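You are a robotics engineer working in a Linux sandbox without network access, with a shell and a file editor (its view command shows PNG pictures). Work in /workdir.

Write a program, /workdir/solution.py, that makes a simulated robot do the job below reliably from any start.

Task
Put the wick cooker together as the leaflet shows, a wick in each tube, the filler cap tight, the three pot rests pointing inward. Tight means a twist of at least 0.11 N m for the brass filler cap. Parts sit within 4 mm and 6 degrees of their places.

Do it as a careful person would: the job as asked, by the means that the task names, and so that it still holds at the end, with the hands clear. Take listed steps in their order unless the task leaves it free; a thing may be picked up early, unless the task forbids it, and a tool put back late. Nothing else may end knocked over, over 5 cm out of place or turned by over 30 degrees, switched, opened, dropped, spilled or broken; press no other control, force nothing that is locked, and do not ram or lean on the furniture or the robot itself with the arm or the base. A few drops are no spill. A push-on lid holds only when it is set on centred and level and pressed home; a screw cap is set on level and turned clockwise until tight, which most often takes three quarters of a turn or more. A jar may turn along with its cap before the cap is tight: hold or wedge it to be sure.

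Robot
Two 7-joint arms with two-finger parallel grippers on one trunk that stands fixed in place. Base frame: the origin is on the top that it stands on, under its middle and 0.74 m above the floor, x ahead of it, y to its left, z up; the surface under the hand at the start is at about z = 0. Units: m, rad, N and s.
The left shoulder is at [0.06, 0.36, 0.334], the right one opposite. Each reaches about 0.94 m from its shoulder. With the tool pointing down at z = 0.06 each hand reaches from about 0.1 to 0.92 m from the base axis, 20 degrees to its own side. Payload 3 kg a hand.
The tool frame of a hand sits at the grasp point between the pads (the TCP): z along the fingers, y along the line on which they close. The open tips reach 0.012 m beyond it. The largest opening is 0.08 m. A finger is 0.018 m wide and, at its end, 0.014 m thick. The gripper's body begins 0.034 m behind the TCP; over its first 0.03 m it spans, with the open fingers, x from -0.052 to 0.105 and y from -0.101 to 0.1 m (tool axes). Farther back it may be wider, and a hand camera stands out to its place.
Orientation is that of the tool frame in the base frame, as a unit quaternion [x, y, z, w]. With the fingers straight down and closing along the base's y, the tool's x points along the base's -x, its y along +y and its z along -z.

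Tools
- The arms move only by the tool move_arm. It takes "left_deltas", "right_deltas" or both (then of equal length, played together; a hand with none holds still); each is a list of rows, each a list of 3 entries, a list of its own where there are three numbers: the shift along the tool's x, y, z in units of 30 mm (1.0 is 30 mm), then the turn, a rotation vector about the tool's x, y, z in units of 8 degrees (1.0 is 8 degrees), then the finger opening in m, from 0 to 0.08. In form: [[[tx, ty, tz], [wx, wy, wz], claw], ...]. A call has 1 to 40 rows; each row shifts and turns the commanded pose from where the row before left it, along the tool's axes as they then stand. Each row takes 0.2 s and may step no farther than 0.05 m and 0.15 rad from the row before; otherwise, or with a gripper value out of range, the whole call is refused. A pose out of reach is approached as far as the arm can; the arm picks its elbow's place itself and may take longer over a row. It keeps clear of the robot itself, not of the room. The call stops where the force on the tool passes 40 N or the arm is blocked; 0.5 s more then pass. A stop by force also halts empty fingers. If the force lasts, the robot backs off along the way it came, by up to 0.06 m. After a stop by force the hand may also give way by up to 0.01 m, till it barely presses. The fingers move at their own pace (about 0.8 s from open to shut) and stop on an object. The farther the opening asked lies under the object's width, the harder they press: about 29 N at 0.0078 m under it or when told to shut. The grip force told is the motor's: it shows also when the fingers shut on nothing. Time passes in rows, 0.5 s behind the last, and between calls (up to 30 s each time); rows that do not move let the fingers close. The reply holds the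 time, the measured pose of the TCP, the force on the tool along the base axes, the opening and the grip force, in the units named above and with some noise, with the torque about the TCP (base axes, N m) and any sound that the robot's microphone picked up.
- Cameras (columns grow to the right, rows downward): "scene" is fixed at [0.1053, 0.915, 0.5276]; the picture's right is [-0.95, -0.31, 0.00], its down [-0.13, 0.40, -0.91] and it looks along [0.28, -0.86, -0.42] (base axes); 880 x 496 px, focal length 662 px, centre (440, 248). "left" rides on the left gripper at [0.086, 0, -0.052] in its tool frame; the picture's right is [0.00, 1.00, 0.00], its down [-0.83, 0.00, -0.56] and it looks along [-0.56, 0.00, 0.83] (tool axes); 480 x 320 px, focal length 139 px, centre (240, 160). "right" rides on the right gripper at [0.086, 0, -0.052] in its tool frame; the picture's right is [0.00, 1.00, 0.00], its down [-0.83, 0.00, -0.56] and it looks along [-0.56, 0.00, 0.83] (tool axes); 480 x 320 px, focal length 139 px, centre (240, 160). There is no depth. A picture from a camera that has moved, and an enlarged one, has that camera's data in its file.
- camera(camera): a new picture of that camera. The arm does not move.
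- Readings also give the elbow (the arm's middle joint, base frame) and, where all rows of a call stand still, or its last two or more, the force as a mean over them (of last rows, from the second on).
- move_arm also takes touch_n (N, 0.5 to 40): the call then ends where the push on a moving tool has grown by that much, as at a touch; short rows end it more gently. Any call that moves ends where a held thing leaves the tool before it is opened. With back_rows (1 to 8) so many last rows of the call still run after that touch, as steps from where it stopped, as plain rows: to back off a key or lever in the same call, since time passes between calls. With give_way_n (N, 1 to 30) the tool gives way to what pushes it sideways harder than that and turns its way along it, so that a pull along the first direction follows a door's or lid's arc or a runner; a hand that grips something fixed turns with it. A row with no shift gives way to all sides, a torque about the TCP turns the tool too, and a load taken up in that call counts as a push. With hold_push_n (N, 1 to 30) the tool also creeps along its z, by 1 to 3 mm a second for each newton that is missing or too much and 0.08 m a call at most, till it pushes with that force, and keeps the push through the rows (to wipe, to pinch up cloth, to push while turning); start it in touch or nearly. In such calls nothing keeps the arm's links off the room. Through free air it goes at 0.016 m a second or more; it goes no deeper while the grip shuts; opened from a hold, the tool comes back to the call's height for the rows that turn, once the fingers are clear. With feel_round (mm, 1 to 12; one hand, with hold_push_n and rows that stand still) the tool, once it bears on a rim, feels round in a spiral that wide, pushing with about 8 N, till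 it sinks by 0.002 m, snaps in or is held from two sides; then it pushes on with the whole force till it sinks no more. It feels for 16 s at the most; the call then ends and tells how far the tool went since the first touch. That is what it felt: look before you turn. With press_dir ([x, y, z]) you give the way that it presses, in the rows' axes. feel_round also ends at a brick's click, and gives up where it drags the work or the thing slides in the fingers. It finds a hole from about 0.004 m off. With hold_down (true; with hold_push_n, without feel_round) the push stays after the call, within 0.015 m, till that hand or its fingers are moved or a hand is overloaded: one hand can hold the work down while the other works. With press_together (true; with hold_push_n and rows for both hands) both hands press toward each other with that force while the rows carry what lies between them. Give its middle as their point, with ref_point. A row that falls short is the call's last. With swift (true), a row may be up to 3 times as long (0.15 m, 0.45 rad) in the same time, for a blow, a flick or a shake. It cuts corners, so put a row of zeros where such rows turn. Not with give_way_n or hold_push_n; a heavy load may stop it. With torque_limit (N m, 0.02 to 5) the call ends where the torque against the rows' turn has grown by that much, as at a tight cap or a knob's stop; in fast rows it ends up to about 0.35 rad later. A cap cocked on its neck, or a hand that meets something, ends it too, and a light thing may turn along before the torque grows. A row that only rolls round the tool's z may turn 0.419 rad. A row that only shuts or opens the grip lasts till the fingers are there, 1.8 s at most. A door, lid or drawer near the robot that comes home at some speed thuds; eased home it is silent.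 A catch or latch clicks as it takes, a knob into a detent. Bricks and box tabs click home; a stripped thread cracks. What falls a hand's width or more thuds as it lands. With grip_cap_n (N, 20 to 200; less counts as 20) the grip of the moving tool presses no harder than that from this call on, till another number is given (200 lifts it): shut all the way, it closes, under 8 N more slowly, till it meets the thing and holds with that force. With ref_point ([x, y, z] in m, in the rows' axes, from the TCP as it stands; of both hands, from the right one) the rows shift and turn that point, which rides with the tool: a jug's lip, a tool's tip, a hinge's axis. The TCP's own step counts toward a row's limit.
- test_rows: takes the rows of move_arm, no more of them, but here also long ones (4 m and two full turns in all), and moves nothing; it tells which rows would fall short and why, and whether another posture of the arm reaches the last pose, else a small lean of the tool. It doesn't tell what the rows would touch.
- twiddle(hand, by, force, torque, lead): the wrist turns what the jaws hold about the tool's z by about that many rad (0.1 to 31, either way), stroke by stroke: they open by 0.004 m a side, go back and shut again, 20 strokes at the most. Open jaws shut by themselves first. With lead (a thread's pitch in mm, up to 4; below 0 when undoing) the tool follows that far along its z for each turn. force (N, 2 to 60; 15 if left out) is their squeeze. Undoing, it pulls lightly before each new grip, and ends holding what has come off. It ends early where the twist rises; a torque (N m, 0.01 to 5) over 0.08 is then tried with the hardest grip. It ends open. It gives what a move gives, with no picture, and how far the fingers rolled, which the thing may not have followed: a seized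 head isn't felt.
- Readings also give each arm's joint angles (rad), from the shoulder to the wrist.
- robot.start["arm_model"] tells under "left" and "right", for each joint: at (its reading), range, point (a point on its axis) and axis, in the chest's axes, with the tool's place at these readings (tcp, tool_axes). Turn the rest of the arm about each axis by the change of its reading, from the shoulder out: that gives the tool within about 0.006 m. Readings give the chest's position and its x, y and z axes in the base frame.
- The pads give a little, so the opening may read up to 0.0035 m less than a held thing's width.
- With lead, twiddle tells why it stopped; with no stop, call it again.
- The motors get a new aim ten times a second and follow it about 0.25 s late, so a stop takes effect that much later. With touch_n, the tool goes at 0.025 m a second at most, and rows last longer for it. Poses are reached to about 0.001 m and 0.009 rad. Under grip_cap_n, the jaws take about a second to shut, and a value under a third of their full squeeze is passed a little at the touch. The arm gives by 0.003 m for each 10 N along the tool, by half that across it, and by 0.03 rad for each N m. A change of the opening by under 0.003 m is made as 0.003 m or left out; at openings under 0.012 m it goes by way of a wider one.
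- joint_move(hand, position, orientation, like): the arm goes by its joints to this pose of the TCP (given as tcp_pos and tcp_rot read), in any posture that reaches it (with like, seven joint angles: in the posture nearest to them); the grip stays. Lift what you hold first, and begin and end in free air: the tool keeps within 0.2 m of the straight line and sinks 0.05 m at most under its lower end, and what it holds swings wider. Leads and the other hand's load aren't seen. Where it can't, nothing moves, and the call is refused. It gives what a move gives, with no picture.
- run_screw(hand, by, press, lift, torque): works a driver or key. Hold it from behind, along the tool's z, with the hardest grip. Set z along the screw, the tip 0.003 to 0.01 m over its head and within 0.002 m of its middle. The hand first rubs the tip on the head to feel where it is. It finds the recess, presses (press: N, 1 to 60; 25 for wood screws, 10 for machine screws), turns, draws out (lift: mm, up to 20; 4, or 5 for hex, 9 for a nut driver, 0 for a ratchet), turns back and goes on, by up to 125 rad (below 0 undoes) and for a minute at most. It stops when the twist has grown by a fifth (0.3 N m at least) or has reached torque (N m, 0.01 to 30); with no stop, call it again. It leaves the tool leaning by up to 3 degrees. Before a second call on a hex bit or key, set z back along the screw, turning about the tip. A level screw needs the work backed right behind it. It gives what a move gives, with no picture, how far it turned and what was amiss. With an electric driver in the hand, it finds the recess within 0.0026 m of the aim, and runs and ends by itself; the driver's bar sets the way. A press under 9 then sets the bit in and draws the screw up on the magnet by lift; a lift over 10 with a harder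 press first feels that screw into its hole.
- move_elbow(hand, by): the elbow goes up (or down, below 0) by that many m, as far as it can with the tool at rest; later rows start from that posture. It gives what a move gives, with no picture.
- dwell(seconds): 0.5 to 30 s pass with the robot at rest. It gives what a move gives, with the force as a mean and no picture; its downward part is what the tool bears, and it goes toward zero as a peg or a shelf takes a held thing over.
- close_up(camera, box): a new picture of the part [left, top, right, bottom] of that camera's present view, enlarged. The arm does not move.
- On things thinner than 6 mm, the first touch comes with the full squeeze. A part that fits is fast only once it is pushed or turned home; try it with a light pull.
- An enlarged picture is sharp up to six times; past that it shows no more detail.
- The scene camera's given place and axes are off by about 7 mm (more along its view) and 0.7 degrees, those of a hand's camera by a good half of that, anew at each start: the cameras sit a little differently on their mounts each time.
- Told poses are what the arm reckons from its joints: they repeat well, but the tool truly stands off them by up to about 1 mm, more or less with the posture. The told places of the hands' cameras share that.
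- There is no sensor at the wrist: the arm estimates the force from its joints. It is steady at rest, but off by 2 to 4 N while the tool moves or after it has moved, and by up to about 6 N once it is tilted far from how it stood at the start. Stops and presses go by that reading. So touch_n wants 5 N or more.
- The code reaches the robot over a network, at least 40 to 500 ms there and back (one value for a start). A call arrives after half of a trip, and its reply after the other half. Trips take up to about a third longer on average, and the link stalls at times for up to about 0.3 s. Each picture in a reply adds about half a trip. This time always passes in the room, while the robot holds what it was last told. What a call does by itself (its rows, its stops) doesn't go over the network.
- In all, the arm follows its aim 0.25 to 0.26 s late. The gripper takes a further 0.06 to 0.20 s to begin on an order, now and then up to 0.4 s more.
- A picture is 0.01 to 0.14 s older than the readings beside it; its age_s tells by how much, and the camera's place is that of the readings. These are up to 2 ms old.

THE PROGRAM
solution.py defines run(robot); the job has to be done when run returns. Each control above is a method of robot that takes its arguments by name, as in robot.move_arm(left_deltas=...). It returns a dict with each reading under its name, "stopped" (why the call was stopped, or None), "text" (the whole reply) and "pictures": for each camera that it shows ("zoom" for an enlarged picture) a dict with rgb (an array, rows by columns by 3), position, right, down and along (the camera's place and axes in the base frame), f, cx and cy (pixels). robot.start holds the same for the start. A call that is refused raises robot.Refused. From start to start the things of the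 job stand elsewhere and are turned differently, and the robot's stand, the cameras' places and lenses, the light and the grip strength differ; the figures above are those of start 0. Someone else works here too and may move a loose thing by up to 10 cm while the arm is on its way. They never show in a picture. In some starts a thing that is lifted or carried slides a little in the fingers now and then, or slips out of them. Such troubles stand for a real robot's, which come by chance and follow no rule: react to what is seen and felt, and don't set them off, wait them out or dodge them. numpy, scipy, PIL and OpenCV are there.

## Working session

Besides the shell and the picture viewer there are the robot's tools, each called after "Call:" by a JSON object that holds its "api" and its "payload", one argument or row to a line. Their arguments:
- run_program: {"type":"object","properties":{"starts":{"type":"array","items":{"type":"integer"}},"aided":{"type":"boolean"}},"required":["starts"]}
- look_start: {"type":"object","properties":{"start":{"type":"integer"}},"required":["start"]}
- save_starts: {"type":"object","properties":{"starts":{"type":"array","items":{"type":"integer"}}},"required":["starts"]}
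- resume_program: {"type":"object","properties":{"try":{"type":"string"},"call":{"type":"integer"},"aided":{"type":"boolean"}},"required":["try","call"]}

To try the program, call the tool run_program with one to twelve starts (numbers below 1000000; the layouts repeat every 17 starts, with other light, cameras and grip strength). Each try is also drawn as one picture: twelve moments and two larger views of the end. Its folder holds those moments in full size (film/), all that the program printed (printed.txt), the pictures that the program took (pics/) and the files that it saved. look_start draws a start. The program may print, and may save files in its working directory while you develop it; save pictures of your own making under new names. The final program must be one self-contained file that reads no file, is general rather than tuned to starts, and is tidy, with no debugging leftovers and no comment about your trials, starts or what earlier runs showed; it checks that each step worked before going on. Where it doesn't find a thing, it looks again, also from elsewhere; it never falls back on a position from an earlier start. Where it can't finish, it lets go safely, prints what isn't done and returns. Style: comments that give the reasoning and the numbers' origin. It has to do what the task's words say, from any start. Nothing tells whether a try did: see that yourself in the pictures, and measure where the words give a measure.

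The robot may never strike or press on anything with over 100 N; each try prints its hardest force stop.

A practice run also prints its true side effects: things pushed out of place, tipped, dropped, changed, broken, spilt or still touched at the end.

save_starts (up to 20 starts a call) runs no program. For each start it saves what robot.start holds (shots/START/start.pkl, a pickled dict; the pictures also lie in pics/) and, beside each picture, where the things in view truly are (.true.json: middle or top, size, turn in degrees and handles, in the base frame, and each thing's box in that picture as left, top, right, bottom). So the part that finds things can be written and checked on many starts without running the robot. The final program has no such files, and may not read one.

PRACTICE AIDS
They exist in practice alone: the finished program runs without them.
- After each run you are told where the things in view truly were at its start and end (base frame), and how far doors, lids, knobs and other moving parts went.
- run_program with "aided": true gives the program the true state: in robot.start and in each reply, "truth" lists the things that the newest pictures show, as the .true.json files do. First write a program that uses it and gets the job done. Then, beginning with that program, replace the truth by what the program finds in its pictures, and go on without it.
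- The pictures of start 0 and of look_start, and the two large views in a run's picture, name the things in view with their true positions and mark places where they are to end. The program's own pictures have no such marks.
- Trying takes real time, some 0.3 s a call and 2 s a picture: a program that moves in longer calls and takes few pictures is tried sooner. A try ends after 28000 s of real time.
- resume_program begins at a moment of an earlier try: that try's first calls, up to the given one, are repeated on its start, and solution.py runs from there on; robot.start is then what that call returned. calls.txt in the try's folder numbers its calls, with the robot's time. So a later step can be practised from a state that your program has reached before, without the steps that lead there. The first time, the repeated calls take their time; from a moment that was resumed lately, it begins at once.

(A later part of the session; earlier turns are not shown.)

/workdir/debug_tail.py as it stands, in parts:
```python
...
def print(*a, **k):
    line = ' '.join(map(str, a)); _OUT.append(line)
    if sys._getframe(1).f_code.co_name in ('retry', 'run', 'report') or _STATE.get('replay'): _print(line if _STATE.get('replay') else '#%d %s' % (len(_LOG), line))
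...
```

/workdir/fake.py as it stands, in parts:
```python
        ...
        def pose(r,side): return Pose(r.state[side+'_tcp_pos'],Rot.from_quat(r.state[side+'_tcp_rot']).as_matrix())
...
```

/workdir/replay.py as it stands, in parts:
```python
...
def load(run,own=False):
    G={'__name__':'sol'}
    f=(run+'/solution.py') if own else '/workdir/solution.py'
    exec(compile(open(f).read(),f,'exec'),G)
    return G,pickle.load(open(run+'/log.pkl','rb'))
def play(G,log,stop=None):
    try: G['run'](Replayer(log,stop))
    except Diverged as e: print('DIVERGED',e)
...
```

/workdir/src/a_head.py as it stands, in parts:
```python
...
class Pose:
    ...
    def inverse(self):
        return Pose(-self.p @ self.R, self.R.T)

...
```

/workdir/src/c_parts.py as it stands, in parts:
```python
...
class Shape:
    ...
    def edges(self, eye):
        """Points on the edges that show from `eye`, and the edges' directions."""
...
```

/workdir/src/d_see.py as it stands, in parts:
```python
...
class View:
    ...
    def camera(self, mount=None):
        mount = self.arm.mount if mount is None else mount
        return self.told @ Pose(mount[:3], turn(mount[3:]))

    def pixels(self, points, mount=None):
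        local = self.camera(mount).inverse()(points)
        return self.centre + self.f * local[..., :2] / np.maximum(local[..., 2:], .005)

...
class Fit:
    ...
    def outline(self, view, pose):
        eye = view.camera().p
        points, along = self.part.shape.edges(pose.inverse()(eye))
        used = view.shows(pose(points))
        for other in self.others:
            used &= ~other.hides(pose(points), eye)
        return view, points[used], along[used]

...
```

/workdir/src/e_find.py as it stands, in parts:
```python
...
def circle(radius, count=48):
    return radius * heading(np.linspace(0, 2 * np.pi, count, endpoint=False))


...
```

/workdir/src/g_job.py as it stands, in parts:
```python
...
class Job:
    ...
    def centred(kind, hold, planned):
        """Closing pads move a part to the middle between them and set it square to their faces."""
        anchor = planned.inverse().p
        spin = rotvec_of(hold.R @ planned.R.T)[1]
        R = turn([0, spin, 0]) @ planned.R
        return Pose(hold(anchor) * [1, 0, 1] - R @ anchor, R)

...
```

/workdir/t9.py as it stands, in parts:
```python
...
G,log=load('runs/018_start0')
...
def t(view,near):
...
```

Call:
{"api": "run_program", "payload": {
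  "starts": [0],
  "aided": true
}}

```text
start 0: the program ran to its end; ended at 207 s after 119 calls; force stops 0; side effects: ws cap is still touched; picture: runs/019_start0/film.png
truly, at the start (base frame, m): green fuel tank middle [0.362, 0.068, 0.062], turned -90.0 degrees; cotton wick middle [0.252, -0.102, 0.041], turned -90.0 degrees; cotton wick middle [0.252, -0.15, 0.041], turned -90.0 degrees; cotton wick middle [0.252, -0.198, 0.041], turned -90.0 degrees; cotton wick middle [0.302, -0.102, 0.041], turned -90.0 degrees; cotton wick middle [0.302, -0.15, 0.041], turned -90.0 degrees; cotton wick middle [0.302, -0.198, 0.041], turned -90.0 degrees; narrow burner sleeve middle [0.311, 0.404, 0.051], turned -13.0 degrees; wide burner sleeve middle [0.281, 0.271, 0.051], turned 110.0 degrees; wind shield middle [0.432, 0.278, 0.054], turned -90.0 degrees; flame spreader middle [0.257, -0.258, 0.021], turned -87.0 degrees; iron pot rest middle [0.438, -0.097, 0.072], turned 0.0 degrees; iron pot rest middle [0.438, -0.147, 0.072], turned 0.0 degrees; iron pot rest middle [0.439, -0.197, 0.072], turned 0.0 degrees; brass filler cap middle [0.443, -0.26, 0.016], turned 75.0 degrees; leaflet middle [0.627, 0.105, 0.133], turned -90.0 degrees
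truly, at the end (base frame, m): green fuel tank middle [0.362, 0.068, 0.062], turned -90.0 degrees; cotton wick middle [0.252, -0.102, 0.041], turned -90.0 degrees; cotton wick middle [0.252, -0.15, 0.041], turned -90.0 degrees; cotton wick middle [0.252, -0.198, 0.041], turned -90.0 degrees; cotton wick middle [0.302, -0.102, 0.041], turned -90.0 degrees; cotton wick middle [0.302, -0.15, 0.041], turned -90.0 degrees; cotton wick middle [0.302, -0.198, 0.041], turned -90.0 degrees; narrow burner sleeve middle [0.311, 0.404, 0.051], turned -13.0 degrees; wide burner sleeve middle [0.281, 0.271, 0.051], turned 110.0 degrees; wind shield middle [0.432, 0.278, 0.054], turned -90.0 degrees; flame spreader middle [0.257, -0.258, 0.021], turned -87.0 degrees; iron pot rest middle [0.438, -0.097, 0.072], turned 0.0 degrees; iron pot rest middle [0.438, -0.147, 0.072], turned 0.0 degrees; iron pot rest middle [0.438, -0.195, 0.071], turned 0.0 degrees; brass filler cap middle [0.451, -0.36, 0.589], turned 15.0 degrees; orange t-shirt middle [0.326, 0.58, 0.046], its own corners (two of the hem, then the upper outer ends) [[0.283, 0.481, 0.002], [0.301, 0.513, 0.001], [0.366, 0.483, 0.031], [0.351, 0.483, 0.004]], the middle of its top edge [0.347, 0.638, 0.079], 12% lying open
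#18 Trying again: the right arm stopped on its way: it found no way there; nothing moved.
#93 Trying again: the filler cap stopped 8 mm short of its seat.
#101 Trying again: the filler cap stopped 9 mm short of its seat.
#109 Trying again: the filler cap stopped 10 mm short of its seat.
#117 Not done: the filler cap stopped 9 mm short of its seat.
#120 calls 120 t 207 cpu 12
```

```bash
cd /workdir && cat runs/019_start0/debug.txt; python - <<'E'
import pickle
L=pickle.load(open('runs/019_start0/log.pkl','rb'))
for i in (16,17,91,92):
    n,k,r=L[i]; print(i,n,{a:b for a,b in k.items() if 'deltas' not in a}); print(r['text'][:900] if not isinstance(r,str) else r)
E
```

```text
    fit #6 find_board board n2 sup 0.55 d [-1.6 2.3 -0.0] [ 0.   0.  -0.2] tilt 0.0 
   REFUSED joint_move it found no way there; nothing moved
Trying again: the right arm stopped on its way: it found no way there; nothing moved.
  mount right [-2.4 2.1 -8.8] [ 0.13  0.15 -0.88]
  mount left [3.2 0.4 -7.5] [ 0.61 -0.04 -0.41]
    fit #53 turn_tank tank n3 sup 0.86 d [0.0 -0.0 0.1] [0.  0.  0.4] tilt 0.0 err [0.3 1.1 0.1] true tilt 0
  scan [ 0.3296 -0.1696 -0.    ]
    fit #61 locate cap n3 sup 0.94 d [-0.0 3.1 0.3] [0.9 0.2 0. ] tilt 0.9 err [0.5 1.6 0.3] true tilt 0
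    fit #61 locate cap n3 sup 0.94 d [-0.0 0.1 0.1] [ 0.  0. -0.] tilt 0.0 err [0.5 1.6 0.4] true tilt 0
  found cap [ 0.4435 -0.2584  0.0084]
    fit #61 locate wick n3 sup 0.82 d [0.4 -0.4 0.4] [-0.3 -0.2  0. ] tilt 0.3 err [0.1 -0.1 0.4] true tilt 0
    fit #61 locate wick n3 sup 0.82 d [0.0 -0.0 0.0] [-0. -0. -0.] tilt 0.0 err [0.0 -0.0 0.4] true tilt 0
  found wick [ 0.302  -0.198   0.0084]
    fit #61 locate wick n3 sup 0.79 d [0.1 -0.4 0.7] [0.1 0.3 0. ] tilt 0.3 err [-0.4 0.1 0.7] true tilt 0
    fit #61 locate wick n3 sup 0.79 d [-0.0 0.0 0.0] [0. 0. 0.] tilt 0.0 err [-0.3 -0.0 0.8] true tilt 0
  found wick [ 0.3017 -0.15    0.0088]
    fit #61 locate wick n3 sup 0.83 d [-0.3 -0.3 0.6] [-0.2  0.5 -0. ] tilt 0.6 err [-1.0 -0.1 0.6] true tilt 0
    fit #61 locate wick n3 sup 0.83 d [0.2 -0.1 0.2] [0. 0. 0.] tilt 0.0 err [-0.5 -0.0 0.7] true tilt 0
  found wick [ 0.3015 -0.102   0.0087]
    fit #61 locate wick n3 sup 0.82 d [-1.1 -0.8 0.9] [ 0.3 -0.  -0. ] tilt 0.3 err [0.5 -0.2 0.9] true tilt 0
    fit #61 locate wick n3 sup 0.81 d [0.0 0.1 0.1] [ 0.  0. -0.] tilt 0.0 err [0.5 -0.3 0.9] true tilt 0
  found wick [ 0.2525 -0.1983  0.0089]
    fit #61 locate wick n3 sup 0.76 d [-0.3 -0.7 0.7] [0.3 0.4 0. ] tilt 0.5 err [-1.0 -0.1 0.7] true tilt 0
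    fit #61 locate wick n3 sup 0.76 d [-0.5 0.1 0.1] [ 0.  0. -0.] tilt 0.0 err [-1.2 -0.2 0.8] true tilt 0
  found wick [ 0.2508 -0.1022  0.0088]
    fit #61 locate wick n3 sup 0.80 d [0.3 -0.6 0.5] [-0. -0.  0.] tilt 0.0 err [-0.1 -0.2 0.5] true tilt 0
    fit #61 locate wick n3 sup 0.79 d [-0.1 -0.0 0.0] [-0. -0. -0.] tilt 0.0 err [-0.2 -0.2 0.5] true tilt 0
  found wick [ 0.2518 -0.1502  0.0085]
    fit #61 locate spreader n3 sup 0.88 d [2.2 3.1 0.1] [-0.1 -0.8  0. ] tilt 0.8 err [0.8 -0.5 0.1] true tilt 0
    fit #61 locate spreader n3 sup 0.89 d [0.3 0.1 0.0] [-0. -0.  0.] tilt 0.0 err [0.9 -0.4 0.2] true tilt 0
  found spreader [ 0.2579 -0.2584  0.0082]
    fit #61 locate rest n3 sup 0.81 d [-2.0 2.1 -0.2] [ 0.8 -0.9  0.1] tilt 1.2 err [-0.4 2.4 -0.4] true tilt 1
  found rest [ 0.4555 -0.1437  0.0078]
    fit #61 locate rest n3 sup 0.83 d [-0.4 0.1 -0.1] [ 0.4 -0.9  0.1] tilt 1.0 err [-0.8 2.0 -0.3] true tilt 1
  found rest [ 0.4551 -0.0945  0.0079]
  scan [ 0.3312  0.3204 -0.    ]
    fit #70 locate narrow n3 sup 0.90 d [-0.3 0.5 1.1] [-0.2  0.   0. ] tilt 0.2 err [-0.1 0.7 0.3] true tilt 0
    fit #70 locate narrow n3 sup 0.89 d [-0.0 -0.1 0.0] [-0. -0.  0.] tilt 0.0 err [-0.1 0.7 0.3] true tilt 0
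  found narrow [0.3109 0.4047 0.0091]
    fit #70 locate wide n3 sup 0.90 d [0.5 1.1 1.1] [-0.  -0.1  0. ] tilt 0.1 err [0.8 0.5 0.3] true tilt 0
    fit #70 locate wide n3 sup 0.90 d [0.1 -0.0 0.0] [-0. -0.  0.] tilt 0.0 err [0.8 0.5 0.4] true tilt 0
  found wide [0.2818 0.2715 0.0091]
    fit #70 locate shield n3 sup 0.87 d [-0.4 1.4 0.4] [0. 0. 0.] tilt 0.1 err [0.7 1.8 0.4] true tilt 0
    fit #70 locate shield n3 sup 0.87 d [-0.0 0.0 0.0] [ 0.  0. -0.] tilt 0.0 err [0.7 1.8 0.4] true tilt 0
  found shield [0.4327 0.2798 0.0084]
== cap  call 71 t 127 cpu 9
  plan right [ 0.4441 -0.2575  0.027 ] lean -12 yaw 60
    fit #74 locate cap n1 sup 0.99 d [-1.3 -0.7 -0.7] [-1.  -2.8 -0. ] tilt 3.0 err [-0.3 0.8 -0.3] true tilt 0
    fit #74 locate cap n1 sup 0.97 d [0.3 -0.2 -0.0] [ 0. -0. -0.] tilt 0.0 err [-0.4 0.8 -0.4] true tilt 0
    fit #74 confirm cap n1 sup 0.97 d [0.0 -0.0 0.0] [-0.  -0.2 -0. ] tilt 0.2 err [-0.4 0.8 -0.3] true tilt 0
  plan right [ 0.4431 -0.2583  0.0262] lean -12 yaw 60
    fit #79 locate cap n2 sup 0.98 d [-0.1 0.0 0.4] [-0.9 -1.6  0. ] tilt 1.8 err [-0.3 0.7 0.1] true tilt 0
    fit #79 locate cap n2 sup 0.97 d [0.1 -0.0 -0.1] [-0. -0. -0.] tilt 0.0 err [-0.4 0.8 -0.1] true tilt 0
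    fit #79 confirm cap n1 sup 0.98 d [-0.1 -0.1 0.3] [-0.1 -0.1  0. ] tilt 0.2 err [-0.5 0.7 0.3] true tilt 0
    fit #82 locate cap n3 sup 0.97 d [-0.2 0.1 0.3] [-0.7 -0.9  0. ] tilt 1.2 err [-0.4 0.7 0.2] true tilt 0
    fit #82 locate cap n3 sup 0.95 d [0.0 -0.1 0.1] [-0. -0. -0.] tilt 0.0 err [-0.5 0.7 0.3] true tilt 0
    fit #82 confirm cap n1 sup 1.00 d [-0.1 -0.0 0.2] [-0.2 -0.1 -0. ] tilt 0.2 err [-0.7 0.7 0.6] true tilt 0
  picked call 85 w 0.0259
    fit #88 measure_over_seat cap n1 sup 1.00 d [0.4 -0.3 -0.9] [0.3 0.6 0.1] tilt 0.5 err [0.1 0.1 1.2] true tilt 0
    fit #89 measure_over_seat tank n1 sup 0.75 d [-0.7 -0.1 0.1] [-0. -0. -0.] tilt 0.0 err [-0.4 1.0 0.1] true tilt 0
   STOP 91 move_arm stopped in row 6 (right hand): the force on the tool changed by as much as was asked; the commanded pose now lies on the row's line, as far along as the tool got
Trying again: the filler cap stopped 8 mm short of its seat.
== cap  call 93 t 168 cpu 11
    fit #96 measure_over_seat cap n1 sup 0.85 d [-0.3 -0.4 -0.5] [ 0.1  0.7 -0. ] tilt 0.8 err [-0.0 -0.4 1.0] true tilt 0
    fit #97 measure_over_seat tank n1 sup 0.75 d [0.1 -0.1 0.0] [-0. -0. -0.] tilt 0.0 err [-0.3 0.9 0.2] true tilt 0
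   STOP 99 move_arm stopped in row 6 (right hand): the force on the tool changed by as much as was asked; the commanded pose now lies on the row's line, as far along as the tool got
Trying again: the filler cap stopped 9 mm short of its seat.
== cap  call 101 t 179 cpu 12
    fit #104 measure_over_seat cap n1 sup 0.77 d [-0.3 -0.1 -0.3] [-0.1  0.4 -0. ] tilt 0.3 err [0.2 -2.2 1.4] true tilt 0
    fit #105 measure_over_seat tank n1 sup 0.82 d [-0.0 -0.2 0.0] [-0.  0.  0.] tilt 0.0 err [-0.3 0.7 0.2] true tilt 0
   STOP 107 move_arm stopped in row 6 (right hand): the force on the tool changed by as much as was asked; the commanded pose now lies on the row's line, as far along as the tool got
Trying again: the filler cap stopped 10 mm short of its seat.
== cap  call 109 t 190 cpu 12
    fit #112 measure_over_seat cap n1 sup 0.69 d [0.7 -0.1 0.9] [ 0.1  0.5 -0. ] tilt 0.4 err [0.9 -2.7 1.0] true tilt 1
    fit #113 measure_over_seat tank n1 sup 0.79 d [0.1 -0.0 0.0] [-0.  0.  0.] tilt 0.0 err [-0.2 0.7 0.2] true tilt 0
   STOP 115 move_arm stopped in row 6 (right hand): the force on the tool changed by as much as was asked; the commanded pose now lies on the row's line, as far along as the tool got
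Not done: the filler cap stopped 9 mm short of its seat.
calls 120 t 207 cpu 12
16 move_arm {}
time_s: 24.9
left_tcp_pos: [0.4, 0.6993, 0.4197]
left_tcp_rot: [0.001, 1.0, 0.0, 0.0]
left_contact_force: [0.3, -0.1, -1.0]
left_ft_torque: [-0.07, -0.01, 0.1]
left_grip_width: 0.0799
left_gripper_force: 0.1
left_joint angles: [-0.733, -0.251, -0.047, 2.121, -0.012, 1.274, -0.777]
left_elbow: [0.0579, 0.364, 0.661]
right_tcp_pos: [0.3543, 0.0523, 0.2202]
right_tcp_rot: [0.793, 0.609, 0.0, -0.002]
right_contact_force: [0.1, -0.8, 1.4]
right_ft_torque: [-0.15, -0.19, -0.01]
right_grip_width: 0.0799
right_gripper_force: 0.0
right_joint angles: [0.827, 0.033, 0.124, 2.344, 0.0, 0.763, -3.499]
right_elbow: [0.115, -0.2849, 0.647]
right joints allow a turn about the tool's z of: [5.585, 0.0]
chest position: [-0.0, 0.0, 0.334]
chest axes: [[1.0, 0.0, 0.0], [0.0, 1.0, 0.0], [0.0, 0.0, 1.0]]
17 joint_move {'hand': 'right', 'position': [0.2621472199311091, 0.1244040501299555, 0.22000000000000003], 'like': [1.4194801046512127, 0.24548037493595767, -0.019199791951512862, 2.101978445886116, -0.7716043205743861, 1.2421514782394236, -0.7870461076449544], 'orientation': [0.8923991008325228, -0.2391176183943345, 0.36964381061438617, 0.09904576054128762]}
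it found no way there; nothing moved
91 move_arm {'touch_n': 6.0}
time_s: 166.7
left_tcp_pos: [0.4001, 0.7005, 0.4202]
left_tcp_rot: [-0.002, 1.0, -0.001, -0.001]
left_contact_force: [1.0, -0.2, -1.5]
left_ft_torque: [0.05, 0.11, 0.04]
left_grip_width: 0.0799
left_gripper_force: 0.1
left_joint angles: [-0.738, -0.25, -0.044, 2.115, -0.01, 1.276, -0.773]
left_elbow: [0.0592, 0.3639, 0.6608]
right_tcp_pos: [0.2742, 0.0697, 0.0956]
right_tcp_rot: [0.987, -0.126, 0.098, 0.016]
right_contact_force: [-1.3, 1.8, 3.7]
right_ft_torque: [-0.39, -0.26, 0.16]
right_grip_width: 0.0259
right_gripper_force: 29.1
right_joint angles: [1.136, 0.257, -0.019, 2.461, -0.471, 0.435, -1.34]
right_elbow: [0.1289, -0.2159, 0.619]
right joints allow a turn about the tool's z of: [4.363, -2.443]
chest position: [-0.0, 0.0, 0.334]
chest axes: [[1.0, 0.0, 0.0], [0.0, 1.0, 0.0], [0.0, 0.0, 1.0]]
stopped in row 6 (right hand): the force on the tool changed by as much as was asked; t
92 move_arm {}
time_s: 168.4
left_tcp_pos: [0.4001, 0.7004, 0.4202]
left_tcp_rot: [-0.002, 1.0, -0.001, -0.001]
left_contact_force: [1.0, -0.2, -1.5]
left_ft_torque: [0.06, 0.11, 0.04]
left_grip_width: 0.0799
left_gripper_force: 0.1
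left_joint angles: [-0.738, -0.25, -0.044, 2.115, -0.01, 1.276, -0.773]
left_elbow: [0.0592, 0.3639, 0.6608]
right_tcp_pos: [0.2723, 0.0693, 0.1089]
right_tcp_rot: [0.987, -0.127, 0.1, 0.012]
right_contact_force: [-0.5, 0.6, 2.6]
right_ft_torque: [-0.12, -0.16, -0.12]
right_grip_width: 0.0259
right_gripper_force: 28.9
right_joint angles: [1.133, 0.216, -0.01, 2.475, -0.461, 0.452, -1.347]
right_elbow: [0.124, -0.226, 0.6249]
right joints allow a turn about the tool's z of: [4.363, -2.443]
chest position: [-0.0, 0.0, 0.334]
chest axes: [[1.0, 0.0, 0.0], [0.0, 1.0, 0.0], [0.0, 0.0, 1.0]]
```

```bash
cd /workdir && cat > lg2.py <<'E'
import pickle,sys,numpy as np,cv2
from scipy.spatial.transform import Rotation as Ro
from geo import tile,show
np.set_printoptions(suppress=True,linewidth=220,precision=4)
def dump(L,a,b,name=None):
    for i in range(a,min(b+1,len(L))):
        n,k,r=L[i]
        if isinstance(r,str): print(i,n,'REFUSED',r); continue
        if r.get('pictures'):
            print(i,n,[(t['name'][-10:],t['centre'],t['tilt'],t['yaw']) for t in r.get('truth') or [] if name and any(x in t['name'] for x in name.split(','))]); continue
        side=k.get('hand') or ('left' if 'left_deltas' in k else 'right')
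        R=Ro.from_quat(r[side+'_tcp_rot']).as_matrix()
        print(i,n[:5],side[0],len(k.get(side+'_deltas',[])),{a:b for a,b in k.items() if a not in('left_deltas','right_deltas','like','orientation','hand','position')},np.array(r[side+'_tcp_pos']),'z',R[:,2].round(3),'F',r[side+'_contact_force'],'w',r[side+'_grip_width'],(r['stopped'] or '')[:60])
def pics(L,idx,cols=3,scale=1.,out='v/m.png'):
    ims=[]
    for i in idx:
        for p in L[i][2]['pictures'].values():
            im=cv2.imdecode(p['rgb'],1)[::-1,::-1]; im=cv2.resize(im,(int(480*scale),int(320*scale)),interpolation=cv2.INTER_AREA).copy()
            cv2.putText(im,str(i),(3,14),0,.5,(255,255,0),1); ims.append(im)
    while len(ims)%cols: ims.append(ims[0]*0)
    cv2.imwrite(out,np.vstack([np.hstack(ims[j:j+cols]) for j in range(0,len(ims),cols)])[...,::-1])
if __name__=='__main__':
    import glob
    run=sys.argv[1] if '/' in sys.argv[1] else glob.glob('runs/'+sys.argv[1].replace(':','_start'))[0]
    L=pickle.load(open(run+'/log.pkl','rb')); a,b=int(sys.argv[2]),int(sys.argv[3])
    dump(L,a,b,sys.argv[4] if len(sys.argv)>4 else None)
    idx=[i for i in range(a,min(b+1,len(L))) if not isinstance(L[i][2],str) and L[i][2].get('pictures')]
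    if idx: pics(L,idx[-12:],3,.85)
E
python lg2.py 019:0 79 116 cap,tank
```

```text
79 close_up [(' fuel tank', [0.362, 0.068, 0.062], 0, -90.0), ('filler cap', [0.443, -0.26, 0.016], 0, 75.0)]
80 move_ r 1 {} [ 0.4431 -0.2582  0.052 ] z [-0.104 -0.179 -0.978] F [-2.2, -0.6, 2.9] w 0.0422 
81 move_ r 8 {'touch_n': 6.0} [ 0.443  -0.2588  0.0274] z [-0.105 -0.177 -0.979] F [0.6, -0.6, 2.4] w 0.0422 
82 close_up [(' fuel tank', [0.362, 0.068, 0.062], 0, -90.0), ('filler cap', [0.443, -0.26, 0.016], 0, 75.0)]
83 move_ r 1 {} [ 0.4429 -0.2587  0.0274] z [-0.107 -0.177 -0.978] F [-0.2, -2.7, 2.4] w 0.0259 
84 move_ r 8 {} [ 0.4434 -0.2582  0.0672] z [-0.107 -0.177 -0.978] F [-0.5, 0.4, 0.3] w 0.0259 
85 move_ r 8 {} [ 0.444  -0.258   0.1801] z [-0.107 -0.177 -0.978] F [-0.2, -1.3, 0.4] w 0.0259 
86 joint r 0 {} [0.2742 0.0697 0.1801] z [ 0.204 -0.05  -0.978] F [-0.1, -1.0, 0.9] w 0.0259 
87 move_ r 7 {} [0.275  0.0681 0.1083] z [ 0.197 -0.055 -0.979] F [-0.6, 0.8, 2.4] w 0.0259 
88 close_up [(' fuel tank', [0.362, 0.068, 0.062], 0, -90.0), ('filler cap', [0.276, 0.068, 0.097], 0, -179.0)]
89 close_up [(' fuel tank', [0.362, 0.068, 0.062], 0, -90.0), ('filler cap', [0.276, 0.068, 0.097], 0, -179.0)]
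90 move_ r 1 {} [0.2735 0.0697 0.1085] z [ 0.19  -0.056 -0.98 ] F [-0.4, 0.9, 2.8] w 0.0259 
91 move_ r 7 {'touch_n': 6.0} [0.2742 0.0697 0.0956] z [ 0.189 -0.056 -0.98 ] F [-1.3, 1.8, 3.7] w 0.0259 stopped in row 6 (right hand): the force on the tool changed
92 move_ r 4 {} [0.2723 0.0693 0.1089] z [ 0.194 -0.049 -0.98 ] F [-0.5, 0.6, 2.6] w 0.0259 
93 move_ r 4 {} [0.2729 0.0691 0.1397] z [ 0.192 -0.051 -0.98 ] F [0.7, -0.2, 1.2] w 0.0259 
94 joint r 0 {} [0.2729 0.0692 0.1396] z [ 0.192 -0.051 -0.98 ] F [0.6, -0.2, 1.2] w 0.0259 
95 move_ r 5 {} [0.2729 0.0694 0.1077] z [ 0.192 -0.051 -0.98 ] F [-1.7, 0.0, 2.6] w 0.0259 
96 close_up [(' fuel tank', [0.362, 0.068, 0.062], 0, -90.0), ('filler cap', [0.274, 0.069, 0.097], 0, -179.0)]
97 close_up [(' fuel tank', [0.362, 0.068, 0.062], 0, -90.0), ('filler cap', [0.274, 0.069, 0.097], 0, -179.0)]
98 move_ r 1 {} [0.2736 0.071  0.1079] z [ 0.186 -0.054 -0.981] F [-1.2, -1.4, 1.9] w 0.0259 
99 move_ r 7 {'touch_n': 6.0} [0.2738 0.0714 0.0959] z [ 0.186 -0.052 -0.981] F [-2.1, 0.9, 3.3] w 0.0259 stopped in row 6 (right hand): the force on the tool changed
100 move_ r 4 {} [0.2732 0.0695 0.1078] z [ 0.174 -0.051 -0.983] F [-1.9, 0.7, 0.5] w 0.0259 
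101 move_ r 4 {} [0.2734 0.07   0.1405] z [ 0.174 -0.051 -0.983] F [0.1, -0.8, -0.9] w 0.0259 
102 joint r 0 {} [0.2733 0.07   0.1402] z [ 0.174 -0.051 -0.983] F [0.1, -0.8, -0.9] w 0.0259 
103 move_ r 5 {} [0.2734 0.0698 0.1078] z [ 0.178 -0.049 -0.983] F [0.7, -1.9, 2.8] w 0.0259 
104 close_up [(' fuel tank', [0.362, 0.068, 0.062], 0, -90.0), ('filler cap', [0.274, 0.07, 0.097], 0, -180.0)]
105 close_up [(' fuel tank', [0.362, 0.068, 0.062], 0, -90.0), ('filler cap', [0.274, 0.07, 0.097], 0, -180.0)]
106 move_ r 1 {} [0.2741 0.0712 0.1076] z [ 0.178 -0.049 -0.983] F [0.4, -2.2, 2.1] w 0.0259 
107 move_ r 7 {'touch_n': 6.0} [0.2741 0.0716 0.0958] z [ 0.178 -0.049 -0.983] F [-0.1, 0.1, 1.8] w 0.0259 stopped in row 6 (right hand): the force on the tool changed
108 move_ r 4 {} [0.274  0.0712 0.1071] z [ 0.172 -0.05  -0.984] F [0.5, 0.7, -0.6] w 0.0259 
109 move_ r 4 {} [0.2739 0.0704 0.1399] z [ 0.172 -0.053 -0.984] F [-1.5, 1.2, -0.8] w 0.0259 
110 joint r 0 {} [0.2738 0.0705 0.1397] z [ 0.172 -0.052 -0.984] F [-1.4, 1.2, -0.7] w 0.0259 
111 move_ r 5 {} [0.2743 0.0715 0.1068] z [ 0.172 -0.05  -0.984] F [0.2, -0.1, 2.3] w 0.0259 
112 close_up [(' fuel tank', [0.362, 0.068, 0.062], 0, -90.0), ('filler cap', [0.275, 0.071, 0.096], 1, -180.0)]
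113 close_up [(' fuel tank', [0.362, 0.068, 0.062], 0, -90.0), ('filler cap', [0.275, 0.071, 0.096], 1, -180.0)]
114 move_ r 1 {} [0.2731 0.0724 0.1075] z [ 0.172 -0.05  -0.984] F [0.9, -0.3, 1.0] w 0.0259 
115 move_ r 7 {'touch_n': 6.0} [0.2731 0.072  0.0959] z [ 0.169 -0.044 -0.985] F [-0.8, -1.0, 1.7] w 0.0259 stopped in row 6 (right hand): the force on the tool changed
116 move_ r 4 {} [0.2741 0.0723 0.1072] z [ 0.164 -0.052 -0.985] F [-0.6, 0.2, -0.3] w 0.0259 
```

View /workdir/v/m.png

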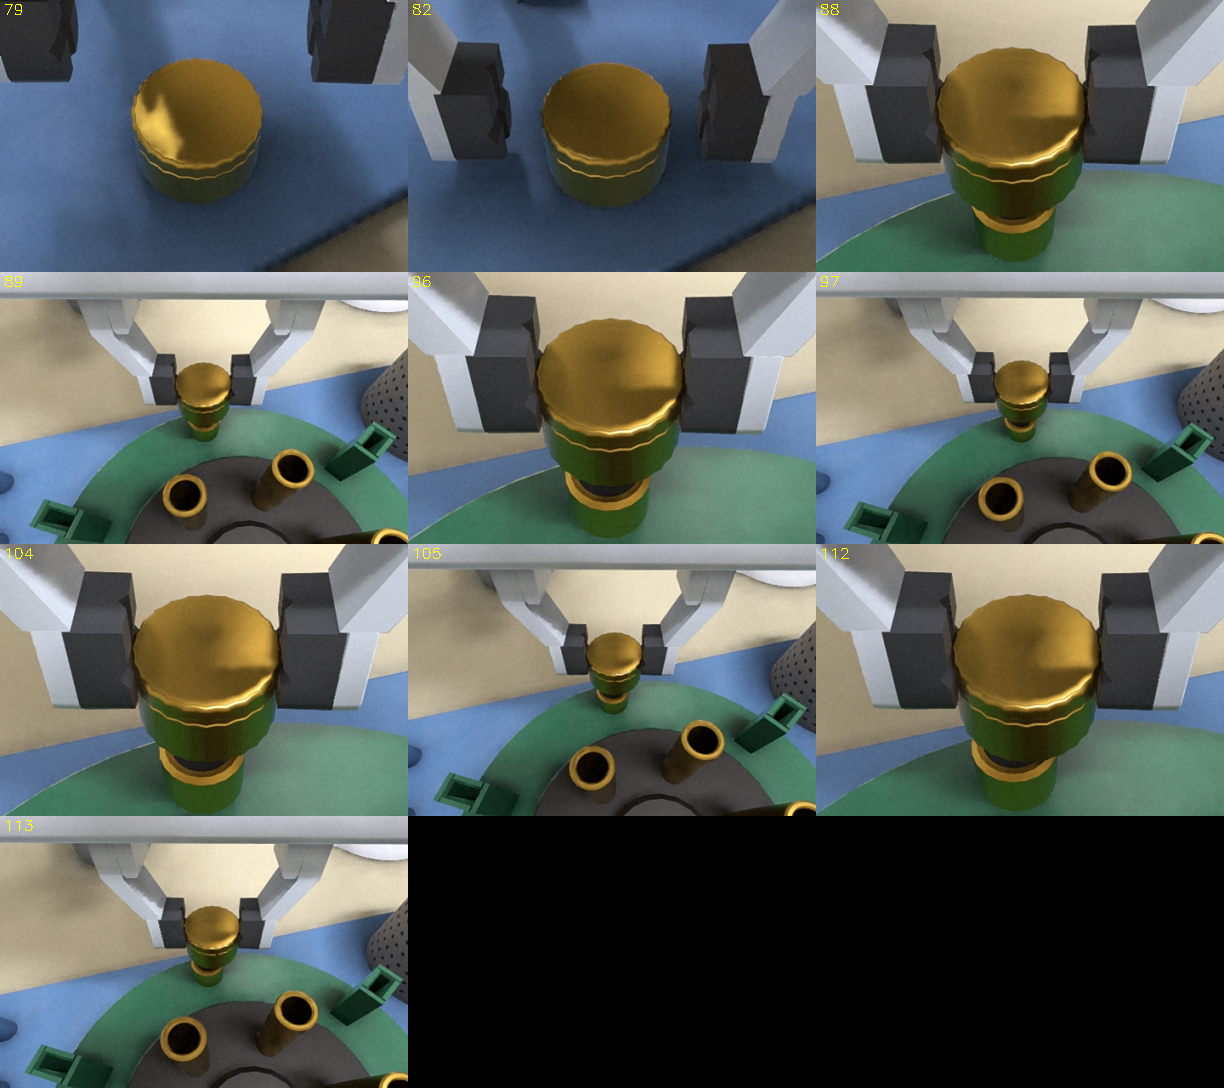

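```bash
cd /workdir && cat > ov.py <<'E'
"""python ov.py RUN:START n1 n2 ...  overlays of the fits made at these picture calls"""
from replay import *
import glob
def overlay(G,v,kind,pose,scale=1.3):
    im=np.clip(np.exp(v.logs)-6,0,255).astype(np.uint8)
    im=cv2.resize(im,(int(480*scale),int(320*scale)),interpolation=cv2.INTER_CUBIC).copy(); k=im.shape[1]/v.logs.shape[1]
    return im,k
def draw(G,fit,v):
    im,k=overlay(G,v,None,None); pose=fit.pose()
    P,_=fit.part.shape.edges(pose.inverse()(v.camera().p)); used=fit.outline(v,pose)[1]
    for Q,c in ((P,(255,0,0)),(used,(255,0,255))):
        for u,w in (v.pixels(pose(Q))+.5)*k-.5:
            if 0<=u<im.shape[1] and 0<=w<im.shape[0]: cv2.circle(im,(int(u*16),int(w*16)),16,c,-1,cv2.LINE_AA,4)
    im=im[::-1,::-1].copy(); cv2.putText(im,'%d %s %.2f'%(G['_STATE']['pic'],fit.part.kind,fit.support),(3,14),0,.5,(255,255,0),1)
    return im
if __name__=='__main__':
    run=glob.glob('runs/'+sys.argv[1].replace(':','_start'))[0]; want=[a for a in sys.argv[2:]]
    G,log=load(run,True); ims=[]
    G['_print']=lambda l: print(l) if any('#%s '%w.split(',')[0] in l for w in want) else None
    def after(r,self,*a,**k):
        for w in want:
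            w=w.split(',')
            if int(w[0])==G['_STATE']['pic'] and (len(w)<2 or w[1]==self.part.kind): ims.extend(draw(G,self,v) for v in self.views)
    G['_wrap'](G['Fit'],'search',after)
    play(G,log,max(int(w.split(',')[0]) for w in want))
    ims=ims[:8]
    if len(ims)%2: ims.append(ims[0]*0)
    cv2.imwrite('v/m.png',np.vstack([np.hstack(ims[j:j+2]) for j in range(0,len(ims),2)])[...,::-1])
E
python ov.py 019:0 88 89 104 112; python - <<'E'
import pickle
L=pickle.load(open('/workdir/runs/019_start0/log.pkl','rb'))
for i in (88,96,104,112):
    n,k,r=L[i]; print(k,{a:b for a,b in r['pictures']['zoom'].items() if a!='rgb'})
E
```

```text
    fit #88 g cap n1 sup 1.00 d [0.4 -0.3 -0.9] [0.3 0.6 0.1] tilt 0.5 err [0.1 0.1 1.2] true tilt 0
    fit #89 g tank n1 sup 0.75 d [-0.7 -0.1 0.1] [-0. -0. -0.] tilt 0.0 err [-0.4 1.0 0.1] true tilt 0
    fit #104 g cap n1 sup 0.77 d [-0.3 -0.1 -0.3] [-0.1  0.4 -0. ] tilt 0.3 err [0.2 -2.2 1.4] true tilt 0
    fit #112 g cap n1 sup 0.69 d [0.7 -0.1 0.9] [ 0.1  0.5 -0. ] tilt 0.4 err [0.9 -2.7 1.0] true tilt 1
DIVERGED stop
{'camera': 'right', 'box': [193, 172, 289, 236]} {'position': array([0.3462, 0.0506, 0.1778]), 'right': array([-0.2531, -0.9674,  0.0025]), 'down': array([-0.8946,  0.235 ,  0.38  ]), 'along': array([-0.3683,  0.0939, -0.925 ]), 'f': 695.9, 'cx': 235.0, 'cy': -60.0, 'age_s': 0.041}
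{'camera': 'right', 'box': [194, 171, 291, 236]} {'position': array([0.3445, 0.0515, 0.1767]), 'right': array([-2.540e-01, -9.672e-01, -9.000e-04]), 'down': array([-0.8926,  0.2341,  0.3853]), 'along': array([-0.3725,  0.0987, -0.9227]), 'f': 685.2, 'cx': 227.7, 'cy': -54.2, 'age_s': 0.04}
{'camera': 'right', 'box': [195, 172, 292, 237]} {'position': array([0.3462, 0.0513, 0.1754]), 'right': array([-0.2568, -0.9665,  0.0015]), 'down': array([-0.886 ,  0.236 ,  0.3992]), 'along': array([-0.3861,  0.1012, -0.9169]), 'f': 685.2, 'cx': 222.8, 'cy': -59.1, 'age_s': 0.04}
{'camera': 'right', 'box': [196, 172, 293, 237]} {'position': array([0.3477, 0.0531, 0.1739]), 'right': array([-0.2564, -0.9665,  0.0057]), 'down': array([-0.8831,  0.2367,  0.4052]), 'along': array([-0.393 ,  0.0988, -0.9142]), 'f': 685.2, 'cx': 217.8, 'cy': -59.1, 'age_s': 0.029}
```

View /workdir/v/m.png

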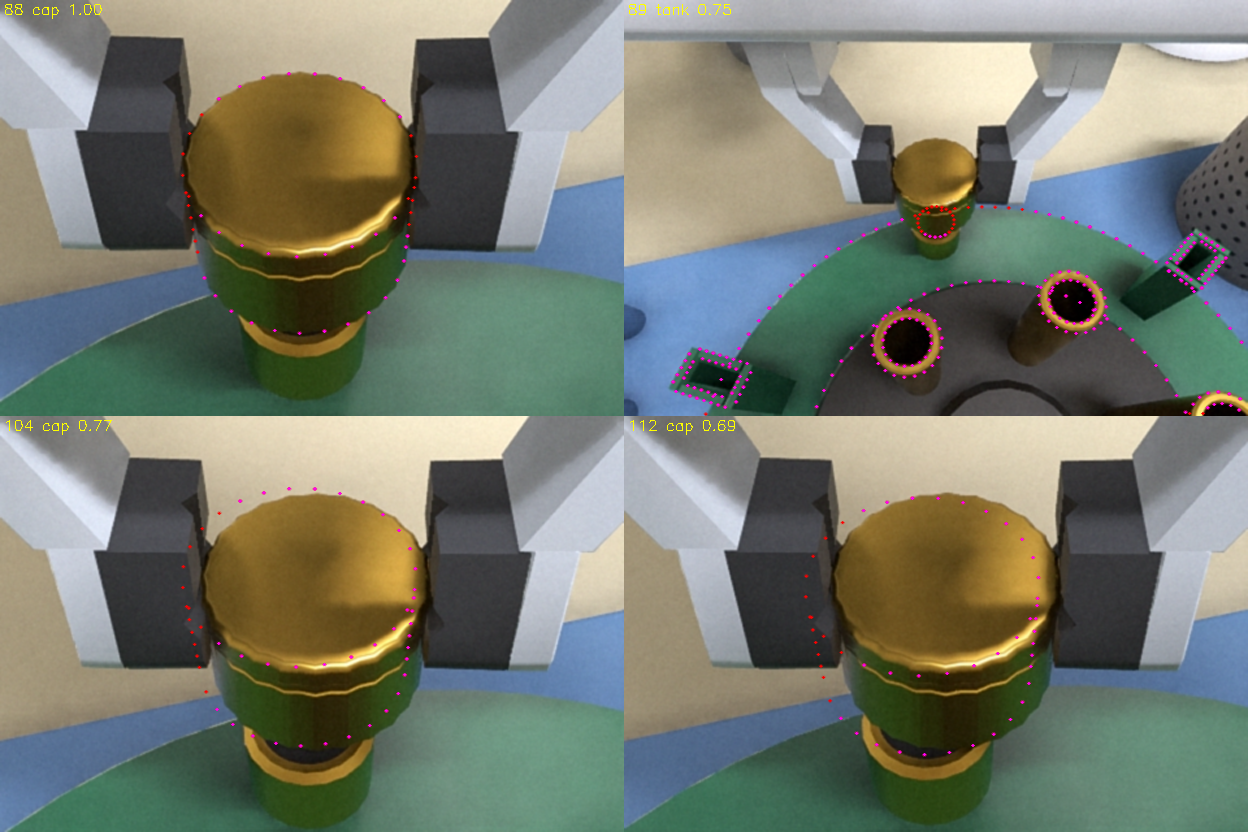

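```bash
cd /workdir && cat > t10.py <<'E'
from replay import *
import glob
G,log=load(glob.glob('runs/'+sys.argv[1].replace(':','_start'))[0],True); G['_print']=lambda l:None
A=G['Arm']; pic=A.picture
def p(a,*x):
    t=a.tool; v=pic(a,*x); i=G['_STATE']['pic']
    print(i,a.side,log[i-1][0],'settle',G['_mm'](a.tool.p-t.p),(G['rotvec_of'](a.tool.R@t.R.T)*1000).round(0),'miss',G['_mm'](a.tool.p-a.aim.p),(G['rotvec_of'](a.tool.R@a.aim.R.T)*1000).round(0)); return v
A.picture=p
arr=A.arrive
def ar(a,reply,pose,g):
    r=arr(a,reply,pose,g); i=len(G['_LOG'])-1
    if i>76: print('   ',i,log[i][0],'miss',G['_mm'](a.tool.p-pose.p),(G['rotvec_of'](a.tool.R@pose.R.T)*1000).round(0))
    return r
A.arrive=ar
play(G,log)
E
python t10.py 019:0
```

```text
4 right joint_move settle [-0.1 -0.2 -0.4] [ 2.  4. -1.] miss [-0.5 0.1 0.1] [ 1. -4. -3.]
6 left joint_move settle [0.0 0.6 0.2] [-2.  4.  2.] miss [-0.1 1.0 0.4] [-0.  0.  1.]
9 right joint_move settle [-0.2 0.5 -0.3] [5. 0. 1.] miss [-0.1 1.0 -0.4] [-1. -2. -3.]
11 right joint_move settle [0.3 0.2 -0.3] [ 0. -1.  1.] miss [-0.2 0.5 -0.6] [-2. -2. -3.]
13 right joint_move settle [-0.1 1.4 -0.3] [-0. -0. -2.] miss [-0.0 1.2 -0.4] [ 3. -1. -4.]
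15 right joint_move settle [-1.0 0.4 -0.1] [ 1. -1. -1.] miss [-0.6 0.2 0.1] [ 4.  1. -1.]
19 right joint_move settle [-1.3 0.9 -1.0] [ 1. -1.  1.] miss [-0.4 1.0 -0.5] [ 4.  1. -1.]
21 right joint_move settle [-0.7 0.8 -0.3] [-2. -1. -1.] miss [-0.8 0.4 0.1] [ 4.  1. -1.]
23 right joint_move settle [-0.4 1.2 -0.5] [-1. -0.  1.] miss [-0.5 1.5 -0.8] [-3. -2.  3.]
25 right joint_move settle [0.3 0.7 -0.2] [ 0. -0.  1.] miss [-0.0 0.7 -0.0] [-2. -5.  1.]
27 right joint_move settle [-0.5 0.2 -0.5] [-0.  0.  2.] miss [-0.5 0.0 -0.4] [ 2. -0. -0.]
30 right joint_move settle [-0.7 1.0 -0.3] [ 0. -1.  0.] miss [-0.7 0.9 -0.5] [ 1. -1.  1.]
35 left joint_move settle [0.2 1.1 -0.3] [-7. -6.  0.] miss [0.6 0.3 -0.1] [-2. -2.  2.]
37 left joint_move settle [-0.5 0.9 -0.2] [ 2. -0.  2.] miss [-0.0 1.3 0.4] [-2. -2.  2.]
39 left joint_move settle [0.3 0.5 0.1] [ 1.  0. -1.] miss [0.4 1.0 0.2] [-3. -0. -0.]
41 left joint_move settle [0.6 1.8 -0.1] [ 1. -1. -8.] miss [0.4 2.5 -0.3] [-3. -0. -3.]
45 left move_arm settle [-0.0 1.5 0.2] [-0. -3. -1.] miss [-0.2 1.4 0.4] [-0. -2. -2.]
47 left joint_move settle [-0.2 0.4 -0.1] [ 1.  0. 10.] miss [-0.2 1.3 0.4] [ 0. -2.  5.]
49 left joint_move settle [-0.3 0.6 -0.2] [1. 0. 0.] miss [-0.3 1.0 -0.3] [ 1. -2.  4.]
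51 left joint_move settle [0.7 0.9 -0.2] [-1. -2.  0.] miss [1.3 1.4 -0.4] [ 2. -2.  3.]
53 left joint_move settle [-0.0 1.6 -0.1] [-0. -1.  3.] miss [-0.4 1.7 0.2] [-1.  1.  1.]
57 right joint_move settle [-0.7 0.3 0.5] [ 1. -2. -2.] miss [-0.6 0.1 0.2] [0. 1. 0.]
59 right joint_move settle [0.4 -0.0 -0.5] [ 1.  0. -2.] miss [0.4 0.3 -0.5] [ 1. -1. -2.]
61 right joint_move settle [0.1 1.3 -0.2] [-2.  1. -1.] miss [-0.0 0.3 -0.2] [1. 4. 1.]
65 left joint_move settle [0.4 0.3 -0.1] [ 2.  2. -1.] miss [0.8 0.7 0.3] [1. 3. 2.]
67 left joint_move settle [1.2 1.0 -0.2] [-2.  2.  2.] miss [0.7 1.2 -0.0] [ 3.  3. -1.]
70 left joint_move settle [0.3 0.5 0.3] [0. 2. 1.] miss [0.6 0.9 0.6] [-1. -2. -3.]
74 right move_arm settle [-0.8 0.9 -0.4] [-0.  0. -0.] miss [-0.6 0.9 -0.4] [ 0. -1.  0.]
    77 joint_move miss [-0.4 -0.4 -0.1] [ 0. -3.  2.]
    78 move_arm miss [0.1 0.2 0.1] [ 1. -1. -3.]
79 right move_arm settle [0.2 0.2 -0.5] [0. 0. 0.] miss [0.3 0.4 -0.4] [ 1. -0. -2.]
    80 move_arm miss [-0.0 0.1 -0.5] [ 1. -1. -3.]
    81 move_arm miss [-0.1 -0.5 0.9] [ 2. -0. -6.]
82 right move_arm settle [0.1 0.5 -0.3] [ 0.  1. -0.] miss [0.0 0.2 0.3] [ 2.  1. -4.]
    83 move_arm miss [-0.2 -0.2 0.6] [ 3.  3. -2.]
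    84 move_arm miss [0.3 0.3 0.4] [3. 3. 3.]
    85 move_arm miss [0.8 0.4 0.1] [2. 2. 2.]
    86 joint_move miss [-0.4 1.0 0.1] [ 2. -4. -2.]
    87 move_arm miss [0.4 -0.6 -0.8] [-3.  2. -0.]
88 right move_arm settle [-0.2 1.3 -0.0] [ 1. -1. -1.] miss [0.0 1.0 -0.6] [-1.  0. -1.]
89 right close_up settle [0.0 0.1 0.1] [ 0. -0.  0.] miss [0.0 1.1 -0.5] [-1.  0. -1.]
    90 move_arm miss [0.0 0.0 0.2] [-3.  1.  3.]
    91 move_arm miss [0.7 0.0 8.3] [-3.  1.  1.]
    92 move_arm miss [-1.2 -0.4 0.6] [ 5. -4. -0.]
    93 move_arm miss [-0.6 -0.6 -0.3] [ 3. -2. -1.]
    94 joint_move miss [-0.6 -0.5 -0.4] [ 3. -2.  1.]
    95 move_arm miss [-0.6 -0.3 -0.6] [ 3. -2.  1.]
96 right move_arm settle [-0.1 1.3 -0.1] [ 1. -2. -2.] miss [-0.5 1.2 -0.5] [ 3. -3. -1.]
97 right close_up settle [0.0 0.0 0.1] [ 0. -0.  0.] miss [-0.5 1.2 -0.4] [ 3. -3. -1.]
    98 move_arm miss [-0.0 0.5 0.1] [-3. -6.  2.]
    99 move_arm miss [0.2 0.9 9.1] [-1. -7.  3.]
    100 move_arm miss [-0.4 -1.0 0.0] [ 1.  5. -6.]
    101 move_arm miss [-0.2 -0.5 0.5] [ 1.  5. -6.]
    102 joint_move miss [-0.3 -0.5 0.2] [ 1.  5. -6.]
    103 move_arm miss [-0.2 -0.7 0.0] [2. 1. 1.]
104 right move_arm settle [0.1 1.1 -0.4] [ 0. -1. -1.] miss [-0.1 0.6 -0.3] [ 2.  0. -0.]
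105 right close_up settle [0.0 0.0 0.0] [ 0.  0. -0.] miss [-0.1 0.6 -0.3] [ 2.  0. -0.]
    106 move_arm miss [0.1 0.0 0.4] [-1. -4.  1.]
    107 move_arm miss [0.1 0.4 9.6] [-1. -4.  1.]
    108 move_arm miss [-0.0 0.0 -0.1] [-2.  2.  1.]
    109 move_arm miss [-0.1 -0.8 -0.1] [-4.  2. -1.]
    110 joint_move miss [-0.2 -0.7 -0.3] [-4.  2.  1.]
    111 move_arm miss [0.3 0.3 -0.4] [-2.  2.  1.]
112 right move_arm settle [0.2 1.0 -0.4] [-1.  0. -0.] miss [0.4 1.2 -0.7] [-2.  2.  1.]
113 right close_up settle [-0.1 -0.0 0.0] [-0.  0.  0.] miss [0.3 1.2 -0.7] [-3.  2.  1.]
    114 move_arm miss [-0.4 0.2 -0.2] [-2. -7.  2.]
    115 move_arm miss [-0.4 -0.2 9.2] [ 4. -3.  2.]
    116 move_arm miss [0.6 0.1 -0.5] [-3.  1. -4.]
    117 move_arm miss [0.2 0.6 -0.4] [-5.  2. -5.]
    118 joint_move miss [0.1 -0.4 -0.0] [ 1.  1. -4.]
    119 joint_move miss [-0.4 0.0 0.2] [ 4. -2.  2.]
```

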